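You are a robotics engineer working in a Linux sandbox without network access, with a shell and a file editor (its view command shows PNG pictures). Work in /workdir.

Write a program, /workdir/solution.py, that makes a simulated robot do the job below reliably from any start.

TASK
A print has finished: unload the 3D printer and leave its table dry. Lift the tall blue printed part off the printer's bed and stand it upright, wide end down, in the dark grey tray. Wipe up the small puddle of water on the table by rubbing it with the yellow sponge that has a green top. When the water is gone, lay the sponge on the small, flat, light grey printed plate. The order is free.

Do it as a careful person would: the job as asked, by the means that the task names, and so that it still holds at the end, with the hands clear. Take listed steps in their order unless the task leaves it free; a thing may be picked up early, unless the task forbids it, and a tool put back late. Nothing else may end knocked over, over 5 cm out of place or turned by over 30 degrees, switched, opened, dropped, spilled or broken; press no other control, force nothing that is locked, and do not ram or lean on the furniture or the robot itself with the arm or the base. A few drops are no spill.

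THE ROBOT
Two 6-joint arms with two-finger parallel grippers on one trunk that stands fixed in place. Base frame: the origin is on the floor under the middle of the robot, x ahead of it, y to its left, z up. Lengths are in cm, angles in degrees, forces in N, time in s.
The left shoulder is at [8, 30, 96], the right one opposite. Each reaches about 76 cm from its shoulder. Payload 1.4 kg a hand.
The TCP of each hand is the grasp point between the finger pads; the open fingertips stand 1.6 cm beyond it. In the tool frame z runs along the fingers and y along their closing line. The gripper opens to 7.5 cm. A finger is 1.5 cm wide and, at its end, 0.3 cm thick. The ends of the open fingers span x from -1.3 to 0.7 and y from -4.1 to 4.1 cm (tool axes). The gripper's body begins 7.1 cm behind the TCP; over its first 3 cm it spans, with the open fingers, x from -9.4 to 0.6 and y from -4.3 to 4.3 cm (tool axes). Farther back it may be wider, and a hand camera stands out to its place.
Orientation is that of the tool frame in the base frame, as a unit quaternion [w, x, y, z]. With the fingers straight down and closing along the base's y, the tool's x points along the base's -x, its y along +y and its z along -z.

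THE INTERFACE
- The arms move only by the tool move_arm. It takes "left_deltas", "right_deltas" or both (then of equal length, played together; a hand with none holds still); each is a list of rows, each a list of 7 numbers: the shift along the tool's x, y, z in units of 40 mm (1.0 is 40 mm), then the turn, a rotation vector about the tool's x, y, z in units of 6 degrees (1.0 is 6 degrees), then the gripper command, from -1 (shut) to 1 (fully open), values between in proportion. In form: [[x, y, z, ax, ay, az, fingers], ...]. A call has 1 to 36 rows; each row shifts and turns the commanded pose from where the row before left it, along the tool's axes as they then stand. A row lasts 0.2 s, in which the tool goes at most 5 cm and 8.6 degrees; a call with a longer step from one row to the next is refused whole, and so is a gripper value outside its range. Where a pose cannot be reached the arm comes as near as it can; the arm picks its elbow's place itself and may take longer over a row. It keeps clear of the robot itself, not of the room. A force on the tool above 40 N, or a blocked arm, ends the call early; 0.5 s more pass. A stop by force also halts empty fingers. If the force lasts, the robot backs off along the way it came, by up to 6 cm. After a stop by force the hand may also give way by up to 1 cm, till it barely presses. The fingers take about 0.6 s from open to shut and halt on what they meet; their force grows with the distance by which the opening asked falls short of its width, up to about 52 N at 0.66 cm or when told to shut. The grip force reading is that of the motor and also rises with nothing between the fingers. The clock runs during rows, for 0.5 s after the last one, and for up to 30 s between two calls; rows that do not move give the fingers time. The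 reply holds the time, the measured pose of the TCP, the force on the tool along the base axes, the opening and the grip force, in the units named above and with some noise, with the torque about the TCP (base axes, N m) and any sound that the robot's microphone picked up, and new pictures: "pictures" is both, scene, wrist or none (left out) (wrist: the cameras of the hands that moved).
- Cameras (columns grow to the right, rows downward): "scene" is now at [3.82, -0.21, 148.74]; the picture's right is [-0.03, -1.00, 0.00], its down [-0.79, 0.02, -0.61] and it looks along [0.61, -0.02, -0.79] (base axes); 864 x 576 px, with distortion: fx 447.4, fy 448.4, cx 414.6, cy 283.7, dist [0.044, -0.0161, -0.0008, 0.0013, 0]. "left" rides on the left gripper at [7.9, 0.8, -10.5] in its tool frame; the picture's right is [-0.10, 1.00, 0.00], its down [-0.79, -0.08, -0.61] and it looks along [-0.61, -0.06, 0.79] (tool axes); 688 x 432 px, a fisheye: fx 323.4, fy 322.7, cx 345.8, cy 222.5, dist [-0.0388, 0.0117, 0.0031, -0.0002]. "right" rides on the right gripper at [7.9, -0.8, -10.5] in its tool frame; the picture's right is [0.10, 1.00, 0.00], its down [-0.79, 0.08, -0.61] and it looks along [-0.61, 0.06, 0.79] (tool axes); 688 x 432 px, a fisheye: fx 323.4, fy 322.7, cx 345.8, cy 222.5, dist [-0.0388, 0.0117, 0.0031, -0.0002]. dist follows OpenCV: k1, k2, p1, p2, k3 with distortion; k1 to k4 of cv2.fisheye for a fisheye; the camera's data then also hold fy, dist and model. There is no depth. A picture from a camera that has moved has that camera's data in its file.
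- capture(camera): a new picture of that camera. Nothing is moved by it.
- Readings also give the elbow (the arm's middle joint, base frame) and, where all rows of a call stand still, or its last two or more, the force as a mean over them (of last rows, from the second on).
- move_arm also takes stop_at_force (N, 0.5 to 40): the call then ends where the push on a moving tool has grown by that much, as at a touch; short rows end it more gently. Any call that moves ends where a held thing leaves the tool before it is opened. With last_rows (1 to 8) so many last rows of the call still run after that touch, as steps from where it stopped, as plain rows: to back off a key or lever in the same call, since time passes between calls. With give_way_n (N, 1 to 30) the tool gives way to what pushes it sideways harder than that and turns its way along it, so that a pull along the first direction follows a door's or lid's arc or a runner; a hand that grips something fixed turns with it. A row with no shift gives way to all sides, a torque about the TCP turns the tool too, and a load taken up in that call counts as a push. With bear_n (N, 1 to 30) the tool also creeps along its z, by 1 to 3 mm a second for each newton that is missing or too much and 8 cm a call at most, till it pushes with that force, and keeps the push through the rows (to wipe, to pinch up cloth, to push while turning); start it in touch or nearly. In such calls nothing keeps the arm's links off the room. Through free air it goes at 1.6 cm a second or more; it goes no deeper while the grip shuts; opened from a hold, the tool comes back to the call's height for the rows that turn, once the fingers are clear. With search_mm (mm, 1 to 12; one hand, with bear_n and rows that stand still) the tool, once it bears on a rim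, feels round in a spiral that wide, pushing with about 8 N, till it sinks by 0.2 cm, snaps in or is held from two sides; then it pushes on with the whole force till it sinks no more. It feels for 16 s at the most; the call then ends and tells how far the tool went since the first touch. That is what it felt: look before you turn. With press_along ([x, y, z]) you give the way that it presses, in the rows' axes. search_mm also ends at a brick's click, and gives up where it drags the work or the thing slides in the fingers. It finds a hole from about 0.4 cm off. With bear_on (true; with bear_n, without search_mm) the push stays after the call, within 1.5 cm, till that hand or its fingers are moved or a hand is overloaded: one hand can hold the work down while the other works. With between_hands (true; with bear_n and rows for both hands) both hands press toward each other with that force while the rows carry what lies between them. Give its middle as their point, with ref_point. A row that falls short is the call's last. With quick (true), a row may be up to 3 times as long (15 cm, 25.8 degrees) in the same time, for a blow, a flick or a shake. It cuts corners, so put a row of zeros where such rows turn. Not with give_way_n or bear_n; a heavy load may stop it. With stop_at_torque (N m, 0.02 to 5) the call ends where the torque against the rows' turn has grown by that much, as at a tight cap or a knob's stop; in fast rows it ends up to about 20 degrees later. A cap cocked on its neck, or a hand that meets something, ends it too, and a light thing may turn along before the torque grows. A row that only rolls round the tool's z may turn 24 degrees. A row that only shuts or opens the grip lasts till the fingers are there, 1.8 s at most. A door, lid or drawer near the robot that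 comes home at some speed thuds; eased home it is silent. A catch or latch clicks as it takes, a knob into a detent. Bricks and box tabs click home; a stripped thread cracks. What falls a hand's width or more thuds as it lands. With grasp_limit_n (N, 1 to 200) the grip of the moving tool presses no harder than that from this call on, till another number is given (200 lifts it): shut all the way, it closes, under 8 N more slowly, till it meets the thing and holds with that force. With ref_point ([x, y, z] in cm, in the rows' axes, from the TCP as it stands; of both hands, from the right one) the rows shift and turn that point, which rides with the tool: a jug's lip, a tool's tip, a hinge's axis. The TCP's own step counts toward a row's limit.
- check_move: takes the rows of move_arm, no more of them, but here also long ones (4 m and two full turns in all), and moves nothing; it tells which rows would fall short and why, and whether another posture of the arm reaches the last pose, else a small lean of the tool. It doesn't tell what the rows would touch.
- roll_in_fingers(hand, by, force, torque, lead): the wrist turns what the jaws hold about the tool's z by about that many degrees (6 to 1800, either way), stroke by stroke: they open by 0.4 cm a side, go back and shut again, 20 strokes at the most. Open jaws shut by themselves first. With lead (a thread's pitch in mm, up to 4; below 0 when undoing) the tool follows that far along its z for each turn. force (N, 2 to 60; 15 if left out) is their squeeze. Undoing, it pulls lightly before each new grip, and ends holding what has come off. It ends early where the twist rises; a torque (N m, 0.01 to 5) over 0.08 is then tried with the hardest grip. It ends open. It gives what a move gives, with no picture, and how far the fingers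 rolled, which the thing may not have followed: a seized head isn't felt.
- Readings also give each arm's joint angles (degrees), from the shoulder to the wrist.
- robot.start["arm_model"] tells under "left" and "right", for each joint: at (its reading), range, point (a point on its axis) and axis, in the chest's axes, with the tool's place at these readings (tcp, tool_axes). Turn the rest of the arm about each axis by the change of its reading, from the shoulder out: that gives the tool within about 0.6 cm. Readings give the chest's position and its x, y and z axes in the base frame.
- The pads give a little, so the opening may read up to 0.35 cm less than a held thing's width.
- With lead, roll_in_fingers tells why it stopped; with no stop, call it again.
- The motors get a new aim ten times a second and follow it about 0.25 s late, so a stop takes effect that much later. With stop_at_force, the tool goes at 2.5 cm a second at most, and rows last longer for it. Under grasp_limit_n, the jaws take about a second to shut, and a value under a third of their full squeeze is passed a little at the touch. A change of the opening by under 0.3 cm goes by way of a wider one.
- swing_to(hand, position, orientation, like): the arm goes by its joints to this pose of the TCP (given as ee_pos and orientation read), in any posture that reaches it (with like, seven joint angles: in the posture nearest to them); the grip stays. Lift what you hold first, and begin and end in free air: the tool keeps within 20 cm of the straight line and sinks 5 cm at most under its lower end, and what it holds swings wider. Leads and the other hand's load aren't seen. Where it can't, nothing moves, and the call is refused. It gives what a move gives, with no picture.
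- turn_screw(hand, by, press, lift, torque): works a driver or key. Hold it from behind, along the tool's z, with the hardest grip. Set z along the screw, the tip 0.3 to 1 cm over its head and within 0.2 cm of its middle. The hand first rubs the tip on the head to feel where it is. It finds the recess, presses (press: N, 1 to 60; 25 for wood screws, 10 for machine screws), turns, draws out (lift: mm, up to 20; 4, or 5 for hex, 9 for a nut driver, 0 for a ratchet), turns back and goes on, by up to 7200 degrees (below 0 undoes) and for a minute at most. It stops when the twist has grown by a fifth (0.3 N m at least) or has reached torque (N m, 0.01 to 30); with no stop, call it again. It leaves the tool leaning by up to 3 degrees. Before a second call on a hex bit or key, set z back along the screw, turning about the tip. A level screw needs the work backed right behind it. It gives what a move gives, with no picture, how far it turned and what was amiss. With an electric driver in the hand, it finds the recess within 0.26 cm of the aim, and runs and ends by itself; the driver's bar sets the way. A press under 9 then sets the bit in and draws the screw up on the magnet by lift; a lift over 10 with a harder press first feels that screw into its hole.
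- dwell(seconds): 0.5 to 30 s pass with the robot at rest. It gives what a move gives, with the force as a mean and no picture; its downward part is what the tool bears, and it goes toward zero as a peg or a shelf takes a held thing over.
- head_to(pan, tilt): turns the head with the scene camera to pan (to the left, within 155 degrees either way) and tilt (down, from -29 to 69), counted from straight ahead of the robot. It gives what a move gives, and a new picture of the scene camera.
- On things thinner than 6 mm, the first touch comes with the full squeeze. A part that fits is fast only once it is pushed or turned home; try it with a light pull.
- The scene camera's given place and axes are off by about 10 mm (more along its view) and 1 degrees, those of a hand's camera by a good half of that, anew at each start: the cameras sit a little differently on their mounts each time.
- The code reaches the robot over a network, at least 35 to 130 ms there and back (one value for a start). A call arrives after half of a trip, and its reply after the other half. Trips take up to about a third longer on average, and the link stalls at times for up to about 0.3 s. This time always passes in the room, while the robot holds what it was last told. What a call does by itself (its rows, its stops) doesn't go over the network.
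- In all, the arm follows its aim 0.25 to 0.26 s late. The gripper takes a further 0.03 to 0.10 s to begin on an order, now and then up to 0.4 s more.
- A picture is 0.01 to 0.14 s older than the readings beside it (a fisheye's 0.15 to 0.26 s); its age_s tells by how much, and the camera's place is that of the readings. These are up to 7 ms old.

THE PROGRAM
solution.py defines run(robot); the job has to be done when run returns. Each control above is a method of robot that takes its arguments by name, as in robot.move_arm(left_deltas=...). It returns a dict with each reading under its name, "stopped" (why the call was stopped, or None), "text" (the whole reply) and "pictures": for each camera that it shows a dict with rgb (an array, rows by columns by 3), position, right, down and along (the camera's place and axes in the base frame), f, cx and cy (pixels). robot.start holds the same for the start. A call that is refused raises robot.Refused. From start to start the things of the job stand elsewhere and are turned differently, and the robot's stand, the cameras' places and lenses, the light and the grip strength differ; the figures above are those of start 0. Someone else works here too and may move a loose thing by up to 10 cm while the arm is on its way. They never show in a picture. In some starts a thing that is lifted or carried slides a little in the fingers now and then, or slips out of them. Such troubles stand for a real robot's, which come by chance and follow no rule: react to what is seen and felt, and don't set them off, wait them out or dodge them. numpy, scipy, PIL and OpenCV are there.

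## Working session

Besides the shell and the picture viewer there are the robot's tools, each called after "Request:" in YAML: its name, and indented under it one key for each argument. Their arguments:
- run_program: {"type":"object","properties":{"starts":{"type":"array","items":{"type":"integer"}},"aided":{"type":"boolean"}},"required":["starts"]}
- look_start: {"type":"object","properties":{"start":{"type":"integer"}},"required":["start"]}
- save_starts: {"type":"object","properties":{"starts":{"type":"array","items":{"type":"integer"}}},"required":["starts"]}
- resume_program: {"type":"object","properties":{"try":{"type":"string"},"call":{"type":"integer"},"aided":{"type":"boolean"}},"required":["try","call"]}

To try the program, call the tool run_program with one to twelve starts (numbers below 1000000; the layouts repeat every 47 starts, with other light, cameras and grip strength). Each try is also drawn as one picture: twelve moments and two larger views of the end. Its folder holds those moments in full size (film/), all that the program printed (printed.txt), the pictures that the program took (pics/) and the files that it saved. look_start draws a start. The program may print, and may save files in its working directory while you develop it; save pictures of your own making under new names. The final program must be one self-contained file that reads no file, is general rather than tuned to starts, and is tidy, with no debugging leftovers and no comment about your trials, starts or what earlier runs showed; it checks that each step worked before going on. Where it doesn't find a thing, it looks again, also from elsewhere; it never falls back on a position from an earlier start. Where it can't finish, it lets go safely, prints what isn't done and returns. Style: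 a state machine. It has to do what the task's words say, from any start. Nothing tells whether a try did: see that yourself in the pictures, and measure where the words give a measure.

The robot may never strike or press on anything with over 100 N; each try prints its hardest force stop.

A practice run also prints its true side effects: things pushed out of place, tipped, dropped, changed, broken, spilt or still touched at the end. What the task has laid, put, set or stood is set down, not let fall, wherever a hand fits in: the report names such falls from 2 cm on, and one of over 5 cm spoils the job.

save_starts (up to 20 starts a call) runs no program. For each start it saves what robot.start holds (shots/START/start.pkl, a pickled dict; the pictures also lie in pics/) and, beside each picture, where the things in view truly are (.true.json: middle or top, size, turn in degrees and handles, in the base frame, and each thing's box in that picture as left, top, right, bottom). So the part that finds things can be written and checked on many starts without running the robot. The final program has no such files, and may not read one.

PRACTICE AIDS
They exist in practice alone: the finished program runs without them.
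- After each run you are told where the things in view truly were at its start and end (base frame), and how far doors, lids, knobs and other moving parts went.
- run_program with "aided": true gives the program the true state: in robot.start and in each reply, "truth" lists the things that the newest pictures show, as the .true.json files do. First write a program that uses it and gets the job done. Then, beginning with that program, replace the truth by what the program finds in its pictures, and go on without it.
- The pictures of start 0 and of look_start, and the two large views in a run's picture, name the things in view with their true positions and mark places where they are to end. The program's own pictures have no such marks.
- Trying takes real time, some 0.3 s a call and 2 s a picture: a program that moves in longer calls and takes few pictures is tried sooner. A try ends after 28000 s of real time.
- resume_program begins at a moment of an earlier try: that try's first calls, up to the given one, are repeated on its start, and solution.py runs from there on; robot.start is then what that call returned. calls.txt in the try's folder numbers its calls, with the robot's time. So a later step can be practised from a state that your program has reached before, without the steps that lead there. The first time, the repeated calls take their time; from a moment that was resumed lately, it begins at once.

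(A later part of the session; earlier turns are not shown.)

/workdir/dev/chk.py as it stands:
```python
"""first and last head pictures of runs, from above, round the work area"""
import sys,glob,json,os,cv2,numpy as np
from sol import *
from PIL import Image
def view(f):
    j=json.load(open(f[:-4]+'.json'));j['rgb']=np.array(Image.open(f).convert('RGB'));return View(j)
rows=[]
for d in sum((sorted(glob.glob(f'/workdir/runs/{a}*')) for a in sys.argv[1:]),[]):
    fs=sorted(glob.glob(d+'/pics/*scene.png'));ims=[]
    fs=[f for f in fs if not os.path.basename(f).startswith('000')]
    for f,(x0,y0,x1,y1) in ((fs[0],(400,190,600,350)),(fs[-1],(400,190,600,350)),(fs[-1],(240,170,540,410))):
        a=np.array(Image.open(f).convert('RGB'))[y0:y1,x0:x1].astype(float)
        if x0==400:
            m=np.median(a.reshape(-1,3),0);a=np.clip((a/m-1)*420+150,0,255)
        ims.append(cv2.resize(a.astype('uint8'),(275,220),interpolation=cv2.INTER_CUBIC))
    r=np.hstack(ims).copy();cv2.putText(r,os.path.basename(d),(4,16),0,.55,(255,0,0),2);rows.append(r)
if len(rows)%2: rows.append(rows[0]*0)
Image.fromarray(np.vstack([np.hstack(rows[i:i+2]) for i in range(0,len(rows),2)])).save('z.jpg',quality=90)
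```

Request:
run_program:
  starts: [789453,448447,112567,761971,8567,165786,540054,790709,779152,280721,756274,779776]

```text
start 789453: the program ran to its end; ended at 192 s after 118 calls; force stops 0; side effects: none; picture: runs/074_start789453/film.png
truly, at the start (base frame, cm): blue printed part middle [81.0, 28.9, 105.8], turned -90.0 degrees; finished parts tray middle [61.4, 14.6, 91.4], turned 71.0 degrees; sponge middle [41.0, -19.0, 91.6]; grey printed plate middle [39.8, 10.2, 90.7], turned -165.0 degrees; scrap tub middle [68.0, -32.0, 93.5], turned -90.0 degrees; hex key middle [65.0, 39.0, 90.2], turned -78.0 degrees; pliers middle [47.2, 64.9, 90.8], turned -90.0 degrees
truly, at the end (base frame, cm): blue printed part middle [60.7, 14.4, 97.3], turned -105.0 degrees; finished parts tray middle [61.4, 14.6, 91.4], turned 71.0 degrees; sponge middle [39.9, 10.2, 93.0]; grey printed plate middle [39.8, 10.2, 90.7], turned -165.0 degrees; pliers middle [47.2, 64.9, 90.8], turned -90.0 degrees
truly, parts that move: bed cleaner spray trigger turns from 0 (shut) to 20 (open) degrees: -0 at the start, -0 to -0 on the way, -0 at the end; print bed slides from 0 (shut) to 170 (open) mm: 170 at the start, 170 to 170 on the way, 170 at the end; head cable chain slides from 0 (shut) to 55 (open) mm: 0 at the start, 0 to 0 on the way, 0 at the end; printer gantry slides from 0 (shut) to 168 (open) mm: 0 at the start, 0 to 0.1 on the way, 0.1 at the end; print key slides from 0 (shut) to 3 (open) mm: -0 at the start, -0 to -0 on the way, -0 at the end; heat key slides from 0 (shut) to 3 (open) mm: -0 at the start, -0 to -0 on the way, -0 at the end; bed key slides from 0 (shut) to 3 (open) mm: -0 at the start, -0 to -0 on the way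, -0 at the end; bed cable chain slides from 0 (shut) to 85 (open) mm: 85 at the start, 85 to 85 on the way, 85 at the end
The job is done.

start 448447: the program ran to its end; ended at 194 s after 120 calls; force stops 0; side effects: none; picture: runs/074_start448447/film.png
truly, at the start (base frame, cm): blue printed part middle [81.0, 28.9, 105.8], turned -90.0 degrees; finished parts tray middle [62.0, 14.1, 91.4], turned 166.0 degrees; sponge middle [56.2, -34.3, 91.6]; grey printed plate middle [42.5, -0.9, 90.7], turned 24.0 degrees; hex key middle [65.0, 39.0, 90.2], turned -78.0 degrees; scrap tub middle [68.0, -32.0, 93.5], turned -90.0 degrees; pliers middle [47.2, 64.9, 90.8], turned -90.0 degrees
truly, at the end (base frame, cm): blue printed part middle [64.6, 13.4, 97.3], turned -118.0 degrees; finished parts tray middle [62.0, 14.1, 91.4], turned 167.0 degrees; sponge middle [42.0, -0.5, 93.0]; grey printed plate middle [42.6, -0.8, 90.7], turned 24.0 degrees; pliers middle [47.2, 64.9, 90.8], turned -90.0 degrees
truly, parts that move: bed cleaner spray trigger turns from 0 (shut) to 20 (open) degrees: -0 at the start, -0 to -0 on the way, -0 at the end; print key slides from 0 (shut) to 3 (open) mm: -0 at the start, -0 to -0 on the way, -0 at the end; print bed slides from 0 (shut) to 170 (open) mm: 170 at the start, 170 to 170 on the way, 170 at the end; heat key slides from 0 (shut) to 3 (open) mm: -0 at the start, -0 to -0 on the way, -0 at the end; head cable chain slides from 0 (shut) to 55 (open) mm: 0 at the start, 0 to 0 on the way, 0 at the end; bed key slides from 0 (shut) to 3 (open) mm: -0 at the start, -0 to -0 on the way, -0 at the end; printer power switch turns from -14 (shut) to 14 (open) degrees: 14 at the start,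 14 to 14 on the way, 14 at the end; stop key slides from 0 (shut) to 3 (open) mm: -0 at the start, -0 to -0 on the way, -0 at the end
The job is done.

start 112567: the program ran to its end; ended at 218 s after 130 calls; force stops 0; side effects: none; picture: runs/074_start112567/film.png
truly, at the start (base frame, cm): blue printed part middle [76.0, 33.9, 105.8], turned -90.0 degrees; finished parts tray middle [57.6, 20.9, 91.4], turned 133.0 degrees; sponge middle [36.5, -21.7, 91.6]; grey printed plate middle [36.8, 16.3, 90.7], turned 99.0 degrees; hex key middle [60.0, 44.0, 90.2], turned -78.0 degrees; bed cleaner spray trigger middle [60.5, -56.7, 108.0], turned to -0.0 degrees (shut 0.0, open 20.0); bed cleaner spray middle [62.0, -54.0, 101.2], turned 60.0 degrees; pliers middle [42.2, 69.9, 90.8], turned -90.0 degrees; scrap tub middle [63.0, -27.0, 93.5], turned -90.0 degrees; heat key middle [70.4, 9.3, 103.0], slid to -0.0 (shut 0.0, open 0.3); print key middle [70.4, 9.3, 106.1], slid to -0.0 (shut 0.0, open 0.3); bed key middle [70.4, 9.3, 99.9], slid to -0.0 (shut 0.0, open 0.3)
truly, at the end (base frame, cm): blue printed part middle [55.8, 23.3, 97.3], turned -125.0 degrees; finished parts tray middle [57.6, 20.9, 91.4], turned 132.0 degrees; sponge middle [36.8, 16.3, 93.0]; grey printed plate middle [36.9, 16.4, 90.7], turned 99.0 degrees; pliers middle [42.2, 69.9, 90.8], turned -90.0 degrees; bed cleaner spray trigger middle [60.5, -56.7, 108.0], turned to -0.0 degrees (shut 0.0, open 20.0); bed cleaner spray middle [62.0, -54.0, 101.2], turned 60.0 degrees; hex key middle [60.0, 44.0, 90.2], turned -78.0 degrees; printed gear middle [60.0, 70.0, 90.8], turned -90.0 degrees; printed test cube middle [63.5, 61.0, 91.0], turned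 21.0 degrees
truly, parts that move: bed cleaner spray trigger turns from 0 (shut) to 20 (open) degrees: -0 at the start, -0 to -0 on the way, -0 at the end; heat key slides from 0 (shut) to 3 (open) mm: -0 at the start, -0 to -0 on the way, -0 at the end; print key slides from 0 (shut) to 3 (open) mm: -0 at the start, -0 to -0 on the way, -0 at the end; bed key slides from 0 (shut) to 3 (open) mm: -0 at the start, -0 to -0 on the way, -0 at the end; printer power switch turns from -14 (shut) to 14 (open) degrees: 14 at the start, 14 to 14 on the way, 14 at the end; print bed slides from 0 (shut) to 170 (open) mm: 170 at the start, 170 to 170 on the way, 170 at the end; head cable chain slides from 0 (shut) to 55 (open) mm: 0 at the start, 0 to 0 on the way, 0 at the end; printer gantry slides from 0 (shut) to 168 (open) mm: 0 at the start, 0 to 0.2 on the way, 0.2 at the end
LIFT_PART failed: the left arm stopped: stopped in row 7 (left hand): the held thing left the tool; the commanded pose is now the measured one
The job is done.

start 761971: the program ran to its end; ended at 168 s after 106 calls; force stops 0; side effects: none; picture: runs/074_start761971/film.png
truly, at the start (base frame, cm): blue printed part middle [76.0, 23.9, 105.8], turned -90.0 degrees; finished parts tray middle [58.4, 7.3, 91.4], turned 76.0 degrees; sponge middle [48.6, -37.0, 91.6]; grey printed plate middle [35.8, -19.0, 90.7], turned 37.0 degrees; hex key middle [60.0, 34.0, 90.2], turned -78.0 degrees; pliers middle [42.2, 59.9, 90.8], turned -90.0 degrees; printed test cube middle [63.5, 51.0, 91.0], turned 21.0 degrees; scrap tub middle [63.0, -37.0, 93.5], turned -90.0 degrees; bed cleaner spray trigger middle [60.5, -66.7, 108.0], turned to -0.0 degrees (shut 0.0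, open 20.0); bed cleaner spray middle [62.0, -64.0, 101.2], turned 60.0 degrees; printed gear middle [60.0, 60.0, 90.8], turned -90.0 degrees
truly, at the end (base frame, cm): blue printed part middle [58.6, 6.9, 97.3], turned -118.0 degrees; finished parts tray middle [58.4, 7.3, 91.4], turned 76.0 degrees; sponge middle [36.6, -18.2, 93.0]; grey printed plate middle [35.9, -19.0, 90.7], turned 37.0 degrees; pliers middle [42.2, 59.9, 90.8], turned -90.0 degrees; bed cleaner spray trigger middle [60.5, -66.7, 108.0], turned to -0.0 degrees (shut 0.0, open 20.0); bed cleaner spray middle [62.0, -64.0, 101.2], turned 60.0 degrees; printed gear middle [60.0, 60.0, 90.8], turned -90.0 degrees
truly, parts that move: bed cleaner spray trigger turns from 0 (shut) to 20 (open) degrees: -0 at the start, -0 to -0 on the way, -0 at the end; print bed slides from 0 (shut) to 170 (open) mm: 170 at the start, 170 to 170 on the way, 170 at the end; head cable chain slides from 0 (shut) to 55 (open) mm: 0 at the start, 0 to 0 on the way, 0 at the end; print key slides from 0 (shut) to 3 (open) mm: -0 at the start, -0 to -0 on the way, -0 at the end; heat key slides from 0 (shut) to 3 (open) mm: -0 at the start, -0 to -0 on the way, -0 at the end; bed key slides from 0 (shut) to 3 (open) mm: -0 at the start, -0 to -0 on the way, -0 at the end; printer gantry slides from 0 (shut) to 168 (open) mm: 0 at the start, 0 to 0.1 on the way, 0.1 at the end; printer power switch turns from -14 (shut) to 14 (open) degrees: 14 at the start, 14 to 14 on the way, 14 at the end
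The job is done.

start 8567: the program ran to its end; ended at 163 s after 105 calls; force stops 0; side effects: none; picture: runs/074_start8567/film.png
truly, at the start (base frame, cm): blue printed part middle [76.0, 23.9, 105.8], turned -90.0 degrees; finished parts tray middle [60.4, 7.4, 91.4], turned 97.0 degrees; sponge middle [50.4, -39.8, 91.6]; grey printed plate middle [40.7, -9.6, 90.7], turned -43.0 degrees; hex key middle [60.0, 34.0, 90.2], turned -78.0 degrees; pliers middle [42.2, 59.9, 90.8], turned -90.0 degrees; printed test cube middle [63.5, 51.0, 91.0], turned 21.0 degrees; scrap tub middle [63.0, -37.0, 93.5], turned -90.0 degrees; bed cleaner spray trigger middle [60.5, -66.7, 108.0], turned to -0.0 degrees (shut 0.0, open 20.0); bed cleaner spray middle [62.0, -64.0, 101.2], turned 60.0 degrees; printed gear middle [60.0, 60.0, 90.8], turned -90.0 degrees
truly, at the end (base frame, cm): blue printed part middle [61.1, 7.8, 97.3], turned -108.0 degrees; finished parts tray middle [60.4, 7.4, 91.4], turned 97.0 degrees; sponge middle [40.9, -9.5, 93.0]; grey printed plate middle [40.7, -9.6, 90.7], turned -43.0 degrees; pliers middle [42.2, 59.9, 90.8], turned -90.0 degrees; printed gear middle [60.0, 60.0, 90.8], turned -90.0 degrees; bed cleaner spray trigger middle [60.5, -66.7, 108.0], turned to -0.0 degrees (shut 0.0, open 20.0); bed cleaner spray middle [62.0, -64.0, 101.2], turned 60.0 degrees; printed test cube middle [63.5, 51.0, 91.0], turned 21.0 degrees; failed print middle [59.1, 77.2, 91.3], turned -16.0 degrees
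truly, parts that move: bed cleaner spray trigger turns from 0 (shut) to 20 (open) degrees: -0 at the start, -0 to -0 on the way, -0 at the end; print bed slides from 0 (shut) to 170 (open) mm: 170 at the start, 170 to 170 on the way, 170 at the end; head cable chain slides from 0 (shut) to 55 (open) mm: 0 at the start, 0 to 0 on the way, 0 at the end; print key slides from 0 (shut) to 3 (open) mm: -0 at the start, -0 to -0 on the way, -0 at the end; heat key slides from 0 (shut) to 3 (open) mm: -0 at the start, -0 to -0 on the way, -0 at the end; bed key slides from 0 (shut) to 3 (open) mm: -0 at the start, -0 to -0 on the way, -0 at the end; printer gantry slides from 0 (shut) to 168 (open) mm: 0 at the start, 0 to 0.1 on the way, 0.1 at the end; printer power switch turns from -14 (shut) to 14 (open) degrees: 14 at the start, 14 to 14 on the way, 14 at the end
The job is done.

start 165786: the program ran to its end; ended at 192 s after 117 calls; force stops 0; side effects: none; picture: runs/074_start165786/film.png
truly, at the start (base frame, cm): blue printed part middle [81.0, 28.9, 105.8], turned -90.0 degrees; finished parts tray middle [64.4, 4.8, 91.4], turned 99.0 degrees; sponge middle [46.2, -35.6, 91.6]; grey printed plate middle [39.2, 5.0, 90.7], turned 8.0 degrees; hex key middle [65.0, 39.0, 90.2], turned -78.0 degrees; scrap tub middle [68.0, -32.0, 93.5], turned -90.0 degrees; pliers middle [47.2, 64.9, 90.8], turned -90.0 degrees
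truly, at the end (base frame, cm): blue printed part middle [64.5, 4.8, 97.3], turned -104.0 degrees; finished parts tray middle [64.4, 4.8, 91.4], turned 99.0 degrees; sponge middle [39.2, 5.7, 93.0]; grey printed plate middle [39.4, 5.1, 90.7], turned 8.0 degrees; pliers middle [47.2, 64.9, 90.8], turned -90.0 degrees
truly, parts that move: bed cleaner spray trigger turns from 0 (shut) to 20 (open) degrees: -0 at the start, -0 to -0 on the way, -0 at the end; print bed slides from 0 (shut) to 170 (open) mm: 170 at the start, 170 to 170 on the way, 170 at the end; print key slides from 0 (shut) to 3 (open) mm: -0 at the start, -0 to -0 on the way, -0 at the end; heat key slides from 0 (shut) to 3 (open) mm: -0 at the start, -0 to -0 on the way, -0 at the end; head cable chain slides from 0 (shut) to 55 (open) mm: 0 at the start, 0 to 0 on the way, 0 at the end; bed key slides from 0 (shut) to 3 (open) mm: -0 at the start, -0 to -0 on the way, -0 at the end; printer power switch turns from -14 (shut) to 14 (open) degrees: 14 at the start, 14 to 14 on the way, 14 at the end; stop key slides from 0 (shut) to 3 (open) mm: -0 at the start, -0 to -0 on the way, -0 at the end
The job is done.

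start 540054: the program ran to its end; ended at 182 s after 112 calls; force stops 0; side effects: none; picture: runs/074_start540054/film.png
truly, at the start (base frame, cm): blue printed part middle [81.0, 23.9, 105.8], turned -90.0 degrees; finished parts tray middle [63.5, -4.2, 91.4], turned -1.0 degrees; sponge middle [51.4, -30.9, 91.6]; grey printed plate middle [44.4, 0.2, 90.7], turned -12.0 degrees; hex key middle [65.0, 34.0, 90.2], turned -78.0 degrees; pliers middle [47.2, 59.9, 90.8], turned -90.0 degrees; scrap tub middle [68.0, -37.0, 93.5], turned -90.0 degrees; printed test cube middle [68.5, 51.0, 91.0], turned 21.0 degrees
truly, at the end (base frame, cm): blue printed part middle [63.2, -3.3, 97.3], turned -145.0 degrees; finished parts tray middle [63.5, -4.2, 91.4], turned -1.0 degrees; sponge middle [43.8, 1.1, 93.0]; grey printed plate middle [44.4, 0.2, 90.7], turned -12.0 degrees; pliers middle [47.2, 59.9, 90.8], turned -90.0 degrees; printed gear middle [65.0, 60.0, 90.8], turned -90.0 degrees
truly, parts that move: print bed slides from 0 (shut) to 170 (open) mm: 170 at the start, 170 to 170 on the way, 170 at the end; head cable chain slides from 0 (shut) to 55 (open) mm: 0 at the start, 0 to 0 on the way, 0 at the end; print key slides from 0 (shut) to 3 (open) mm: -0 at the start, -0 to -0 on the way, -0 at the end; heat key slides from 0 (shut) to 3 (open) mm: -0 at the start, -0 to -0 on the way, -0 at the end; bed key slides from 0 (shut) to 3 (open) mm: -0 at the start, -0 to -0 on the way, -0 at the end; printer gantry slides from 0 (shut) to 168 (open) mm: 0 at the start, 0 to 0.1 on the way, 0.1 at the end; bed cable chain slides from 0 (shut) to 85 (open) mm: 85 at the start, 85 to 85 on the way, 85 at the end; printer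 power switch turns from -14 (shut) to 14 (open) degrees: 14 at the start, 14 to 14 on the way, 14 at the end
The job is done.

start 790709: the program ran to its end; ended at 177 s after 108 calls; force stops 0; side effects: none; picture: runs/074_start790709/film.png
truly, at the start (base frame, cm): blue printed part middle [76.0, 33.9, 105.8], turned -90.0 degrees; finished parts tray middle [56.5, 19.5, 91.4], turned 17.0 degrees; sponge middle [51.5, -34.3, 91.6]; grey printed plate middle [45.4, 3.7, 90.7], turned 0.0 degrees; hex key middle [60.0, 44.0, 90.2], turned -78.0 degrees; bed cleaner spray trigger middle [60.5, -56.7, 108.0], turned to -0.0 degrees (shut 0.0, open 20.0); bed cleaner spray middle [62.0, -54.0, 101.2], turned 60.0 degrees; pliers middle [42.2, 69.9, 90.8], turned -90.0 degrees; heat key middle [70.4, 9.3, 103.0], slid to -0.0 (shut 0.0, open 0.3); print key middle [70.4, 9.3, 106.1], slid to -0.0 (shut 0.0, open 0.3); bed key middle [70.4, 9.3, 99.9], slid to -0.0 (shut 0.0, open 0.3)
truly, at the end (base frame, cm): blue printed part middle [56.9, 20.1, 97.3], turned -136.0 degrees; finished parts tray middle [56.5, 19.5, 91.4], turned 17.0 degrees; sponge middle [45.1, 4.1, 93.0]; grey printed plate middle [45.4, 3.7, 90.7], turned 0.0 degrees; pliers middle [42.2, 69.9, 90.8], turned -90.0 degrees; bed cleaner spray trigger middle [60.5, -56.7, 108.0], turned to -0.0 degrees (shut 0.0, open 20.0); hex key middle [60.0, 44.0, 90.2], turned -78.0 degrees; bed cleaner spray middle [62.0, -54.0, 101.2], turned 60.0 degrees; printed gear middle [60.0, 70.0, 90.8], turned -90.0 degrees; printed test cube middle [63.5, 61.0, 91.0], turned 21.0 degrees
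truly, parts that move: bed cleaner spray trigger turns from 0 (shut) to 20 (open) degrees: -0 at the start, -0 to -0 on the way, -0 at the end; heat key slides from 0 (shut) to 3 (open) mm: -0 at the start, -0 to -0 on the way, -0 at the end; print key slides from 0 (shut) to 3 (open) mm: -0 at the start, -0 to -0 on the way, -0 at the end; bed key slides from 0 (shut) to 3 (open) mm: -0 at the start, -0 to -0 on the way, -0 at the end; printer power switch turns from -14 (shut) to 14 (open) degrees: 14 at the start, 14 to 14 on the way, 14 at the end; print bed slides from 0 (shut) to 170 (open) mm: 170 at the start, 170 to 170 on the way, 170 at the end; head cable chain slides from 0 (shut) to 55 (open) mm: 0 at the start, 0 to 0 on the way, 0 at the end; stop key slides from 0 (shut) to 3 (open) mm: -0 at the start, -0 to -0 on the way, -0 at the end
The job is done.

start 779152: the program ran to its end; ended at 179 s after 114 calls; force stops 0; side effects: none; picture: runs/074_start779152/film.png
truly, at the start (base frame, cm): blue printed part middle [76.0, 43.9, 105.8], turned -90.0 degrees; finished parts tray middle [57.4, 23.3, 91.4], turned 170.0 degrees; sponge middle [43.3, -18.1, 91.6]; grey printed plate middle [38.3, 8.4, 90.7], turned 19.0 degrees; bed cleaner spray trigger middle [60.5, -46.7, 108.0], turned to -0.0 degrees (shut 0.0, open 20.0); bed cleaner spray middle [62.0, -44.0, 101.2], turned 60.0 degrees; hex key middle [60.0, 54.0, 90.2], turned -78.0 degrees; heat key middle [70.4, 19.3, 103.0], slid to -0.0 (shut 0.0, open 0.3); print key middle [70.4, 19.3, 106.1], slid to -0.0 (shut 0.0, open 0.3); bed key middle [70.4, 19.3, 99.9], slid to -0.0 (shut 0.0, open 0.3); printer power switch middle [70.2, 19.3, 96.7], turned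 to 14.0 degrees (shut -14.0, open 14.0); feed key middle [70.4, 15.7, 103.0], slid to -0.0 (shut 0.0, open 0.3); stop key middle [70.4, 15.7, 106.1], slid to -0.0 (shut 0.0, open 0.3); home key middle [70.4, 15.7, 99.9], slid to -0.0 (shut 0.0, open 0.3)
truly, at the end (base frame, cm): blue printed part middle [54.6, 23.6, 97.3], turned -119.0 degrees; finished parts tray middle [57.4, 23.3, 91.4], turned 170.0 degrees; sponge middle [37.8, 8.1, 93.0]; grey printed plate middle [38.3, 8.4, 90.7], turned 19.0 degrees; pliers middle [42.2, 79.9, 90.8], turned -90.0 degrees; bed cleaner spray trigger middle [60.5, -46.7, 108.0], turned to -0.0 degrees (shut 0.0, open 20.0); hex key middle [60.0, 54.0, 90.2], turned -78.0 degrees; bed cleaner spray middle [62.0, -44.0, 101.2], turned 60.0 degrees
truly, parts that move: bed cleaner spray trigger turns from 0 (shut) to 20 (open) degrees: -0 at the start, -0 to -0 on the way, -0 at the end; heat key slides from 0 (shut) to 3 (open) mm: -0 at the start, -0 to -0 on the way, -0 at the end; print key slides from 0 (shut) to 3 (open) mm: -0 at the start, -0 to -0 on the way, -0 at the end; bed key slides from 0 (shut) to 3 (open) mm: -0 at the start, -0 to -0 on the way, -0 at the end; printer power switch turns from -14 (shut) to 14 (open) degrees: 14 at the start, 14 to 14 on the way, 14 at the end; feed key slides from 0 (shut) to 3 (open) mm: -0 at the start, -0 to -0 on the way, -0 at the end; stop key slides from 0 (shut) to 3 (open) mm: -0 at the start, -0 to -0 on the way, -0 at the end; home key slides from 0 (shut) to 3 (open) mm: -0 at the start, -0 to -0 on the way, -0 at the end
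The job is done.

start 280721: the program ran to its end; ended at 192 s after 117 calls; force stops 0; side effects: none; picture: runs/074_start280721/film.png
truly, at the start (base frame, cm): blue printed part middle [81.0, 28.9, 105.8], turned -90.0 degrees; finished parts tray middle [64.4, 3.6, 91.4], turned -77.0 degrees; sponge middle [45.2, -20.7, 91.6]; grey printed plate middle [42.3, -0.6, 90.7], turned 140.0 degrees; hex key middle [65.0, 39.0, 90.2], turned -78.0 degrees; scrap tub middle [68.0, -32.0, 93.5], turned -90.0 degrees; pliers middle [47.2, 64.9, 90.8], turned -90.0 degrees
truly, at the end (base frame, cm): blue printed part middle [64.1, 5.1, 97.3], turned -101.0 degrees; finished parts tray middle [64.4, 3.6, 91.4], turned -77.0 degrees; sponge middle [42.7, -0.5, 93.0]; grey printed plate middle [42.3, -0.6, 90.7], turned 140.0 degrees; pliers middle [47.2, 64.9, 90.8], turned -90.0 degrees
truly, parts that move: bed cleaner spray trigger turns from 0 (shut) to 20 (open) degrees: -0 at the start, -0 to -0 on the way, -0 at the end; print bed slides from 0 (shut) to 170 (open) mm: 170 at the start, 170 to 170 on the way, 170 at the end; head cable chain slides from 0 (shut) to 55 (open) mm: 0 at the start, 0 to 0 on the way, 0 at the end; print key slides from 0 (shut) to 3 (open) mm: -0 at the start, -0 to -0 on the way, -0 at the end; printer gantry slides from 0 (shut) to 168 (open) mm: 0 at the start, 0 to 0.1 on the way, 0.1 at the end; heat key slides from 0 (shut) to 3 (open) mm: -0 at the start, -0 to -0 on the way, -0 at the end; bed key slides from 0 (shut) to 3 (open) mm: -0 at the start, -0 to -0 on the way, -0 at the end; printer power switch turns from -14 (shut) to 14 (open) degrees: 14 at the start, 14 to 14 on the way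, 14 at the end
The job is done.

start 756274: the program ran to its end; ended at 179 s after 106 calls; force stops 0; side effects: none; picture: runs/074_start756274/film.png
truly, at the start (base frame, cm): blue printed part middle [76.0, 33.9, 105.8], turned -90.0 degrees; finished parts tray middle [60.8, 8.9, 91.4], turned 87.0 degrees; sponge middle [35.8, -24.5, 91.6]; grey printed plate middle [39.8, 15.9, 90.7], turned -23.0 degrees; hex key middle [60.0, 44.0, 90.2], turned -78.0 degrees; bed cleaner spray trigger middle [60.5, -56.7, 108.0], turned to -0.0 degrees (shut 0.0, open 20.0); bed cleaner spray middle [62.0, -54.0, 101.2], turned 60.0 degrees; pliers middle [42.2, 69.9, 90.8], turned -90.0 degrees
truly, at the end (base frame, cm): blue printed part middle [61.2, 8.9, 97.3], turned -114.0 degrees; finished parts tray middle [60.7, 9.1, 91.4], turned 86.0 degrees; sponge middle [39.9, 16.3, 93.0]; grey printed plate middle [39.8, 16.0, 90.7], turned -23.0 degrees; pliers middle [42.2, 69.9, 90.8], turned -90.0 degrees; bed cleaner spray trigger middle [60.5, -56.7, 108.0], turned to -0.0 degrees (shut 0.0, open 20.0); bed cleaner spray middle [62.0, -54.0, 101.2], turned 60.0 degrees; printed gear middle [60.0, 70.0, 90.8], turned -90.0 degrees; hex key middle [60.0, 44.0, 90.2], turned -78.0 degrees
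truly, parts that move: bed cleaner spray trigger turns from 0 (shut) to 20 (open) degrees: -0 at the start, -0 to -0 on the way, -0 at the end; heat key slides from 0 (shut) to 3 (open) mm: -0 at the start, -0 to -0 on the way, -0 at the end; print key slides from 0 (shut) to 3 (open) mm: -0 at the start, -0 to -0 on the way, -0 at the end; bed key slides from 0 (shut) to 3 (open) mm: -0 at the start, -0 to -0 on the way, -0 at the end; printer power switch turns from -14 (shut) to 14 (open) degrees: 14 at the start, 14 to 14 on the way, 14 at the end; print bed slides from 0 (shut) to 170 (open) mm: 170 at the start, 170 to 170 on the way, 170 at the end; head cable chain slides from 0 (shut) to 55 (open) mm: 0 at the start, 0 to 0 on the way, 0 at the end; printer gantry slides from 0 (shut) to 168 (open) mm: 0 at the start, 0 to 0.1 on the way, 0.1 at the end
The job is done.

start 779776: the program ran to its end; ended at 170 s after 106 calls; force stops 0; side effects: none; picture: runs/074_start779776/film.png
truly, at the start (base frame, cm): blue printed part middle [76.0, 33.9, 105.8], turned -90.0 degrees; finished parts tray middle [58.3, 14.6, 91.4], turned -174.0 degrees; sponge middle [50.5, -36.7, 91.6]; grey printed plate middle [39.4, 3.8, 90.7], turned -178.0 degrees; hex key middle [60.0, 44.0, 90.2], turned -78.0 degrees; bed cleaner spray trigger middle [60.5, -56.7, 108.0], turned to -0.0 degrees (shut 0.0, open 20.0); bed cleaner spray middle [62.0, -54.0, 101.2], turned 60.0 degrees; pliers middle [42.2, 69.9, 90.8], turned -90.0 degrees
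truly, at the end (base frame, cm): blue printed part middle [58.9, 14.3, 97.3], turned -148.0 degrees; finished parts tray middle [58.3, 14.6, 91.4], turned -174.0 degrees; sponge middle [39.8, 3.9, 93.0]; grey printed plate middle [39.4, 3.8, 90.7], turned -178.0 degrees; pliers middle [42.2, 69.9, 90.8], turned -90.0 degrees; bed cleaner spray trigger middle [60.5, -56.7, 108.0], turned to -0.0 degrees (shut 0.0, open 20.0); bed cleaner spray middle [62.0, -54.0, 101.2], turned 60.0 degrees; hex key middle [60.0, 44.0, 90.2], turned -78.0 degrees; printed gear middle [60.0, 70.0, 90.8], turned -90.0 degrees
truly, parts that move: bed cleaner spray trigger turns from 0 (shut) to 20 (open) degrees: -0 at the start, -0 to -0 on the way, -0 at the end; heat key slides from 0 (shut) to 3 (open) mm: -0 at the start, -0 to -0 on the way, -0 at the end; print key slides from 0 (shut) to 3 (open) mm: -0 at the start, -0 to -0 on the way, -0 at the end; bed key slides from 0 (shut) to 3 (open) mm: -0 at the start, -0 to -0 on the way, -0 at the end; printer power switch turns from -14 (shut) to 14 (open) degrees: 14 at the start, 14 to 14 on the way, 14 at the end; print bed slides from 0 (shut) to 170 (open) mm: 170 at the start, 170 to 170 on the way, 170 at the end; head cable chain slides from 0 (shut) to 55 (open) mm: 0 at the start, 0 to 0 on the way, 0 at the end; stop key slides from 0 (shut) to 3 (open) mm: -0 at the start, -0 to -0 on the way, -0 at the end
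The job is done.
```

```bash
cd /workdir/dev; python3 sp3.py 074; python3 chk.py 074_; ls -la sp_074.jpg z.jpg; cat ../runs/074_start112567/printed.txt; sed -n 1,60p ../runs/074_start112567/calls.txt | cut -c1-220; ls ../runs/074_start112567/pics | head -60
```

```text
-rw-r--r-- 1 agent agent 373805 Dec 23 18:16 sp_074.jpg
-rw-r--r-- 1 agent agent 468992 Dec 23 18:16 z.jpg
LIFT_PART failed: the left arm stopped: stopped in row 7 (left hand): the held thing left the tool; the commanded pose is now the measured one
The job is done.
1 0.8 s move_arm
2 2.2 s move_arm
3 3.0 s move_arm
4 4.8 s move_arm
5 5.5 s move_arm
6 7.0 s move_arm
7 7.7 s move_arm
8 10.1 s move_arm
9 12.5 s move_arm
10 13.6 s head_to
11 17.3 s move_arm
12 19.7 s move_arm
13 20.5 s move_arm
14 23.8 s move_arm
15 24.5 s move_arm
16 25.3 s move_arm
17 27.2 s move_arm
18 28.0 s move_arm
19 30.8 s move_arm
20 31.5 s move_arm
21 34.3 s move_arm
22 36.5 s move_arm
23 37.2 s move_arm
24 39.4 s move_arm
25 41.2 s move_arm
26 43.0 s move_arm
27 44.7 s move_arm
28 45.5 s move_arm
29 47.5 s move_arm
30 50.4 s move_arm
31 52.7 s move_arm
32 53.8 s head_to
33 57.4 s move_arm
34 59.6 s move_arm
35 60.4 s move_arm
36 63.5 s move_arm
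37 64.3 s move_arm
38 65.1 s move_arm
39 67.0 s move_arm
40 67.8 s move_arm
41 70.9 s move_arm
42 71.7 s move_arm
43 74.4 s move_arm
44 76.7 s move_arm
45 77.5 s move_arm
46 79.5 s move_arm
47 80.2 s move_arm
48 81.7 s move_arm
49 84.9 s move_arm
50 85.6 s move_arm
51 86.9 s head_to
52 89.2 s move_arm
53 91.3 s move_arm
54 92.1 s move_arm
55 93.5 s head_to
56 94.7 s move_arm
57 96.1 s move_arm
58 96.9 s move_arm
59 97.6 s move_arm
60 98.4 s move_arm
000_left.json
000_left.png
000_right.json
000_right.png
000_scene.json
000_scene.png
001_left.json
001_left.png
003_left.json
003_left.png
005_right.json
005_right.png
008_right.json
008_right.png
012_scene.json
012_scene.png
016_left.json
016_left.png
019_left.json
019_left.png
022_left.json
022_left.png
025_left.json
025_left.png
029_left.json
029_left.png
040_scene.json
040_scene.png
044_left.json
044_left.png
047_left.json
047_left.png
050_left.json
050_left.png
053_left.json
053_left.png
057_left.json
057_left.png
059_left.json
059_left.png
063_left.json
063_left.png
064_scene.json
064_scene.png
067_left.json
067_left.png
069_scene.json
069_scene.png
090_scene.json
090_scene.png
092_right.json
092_right.png
096_right.json
096_right.png
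105_right.json
105_right.png
108_right.json
108_right.png
109_scene.json
109_scene.png
```

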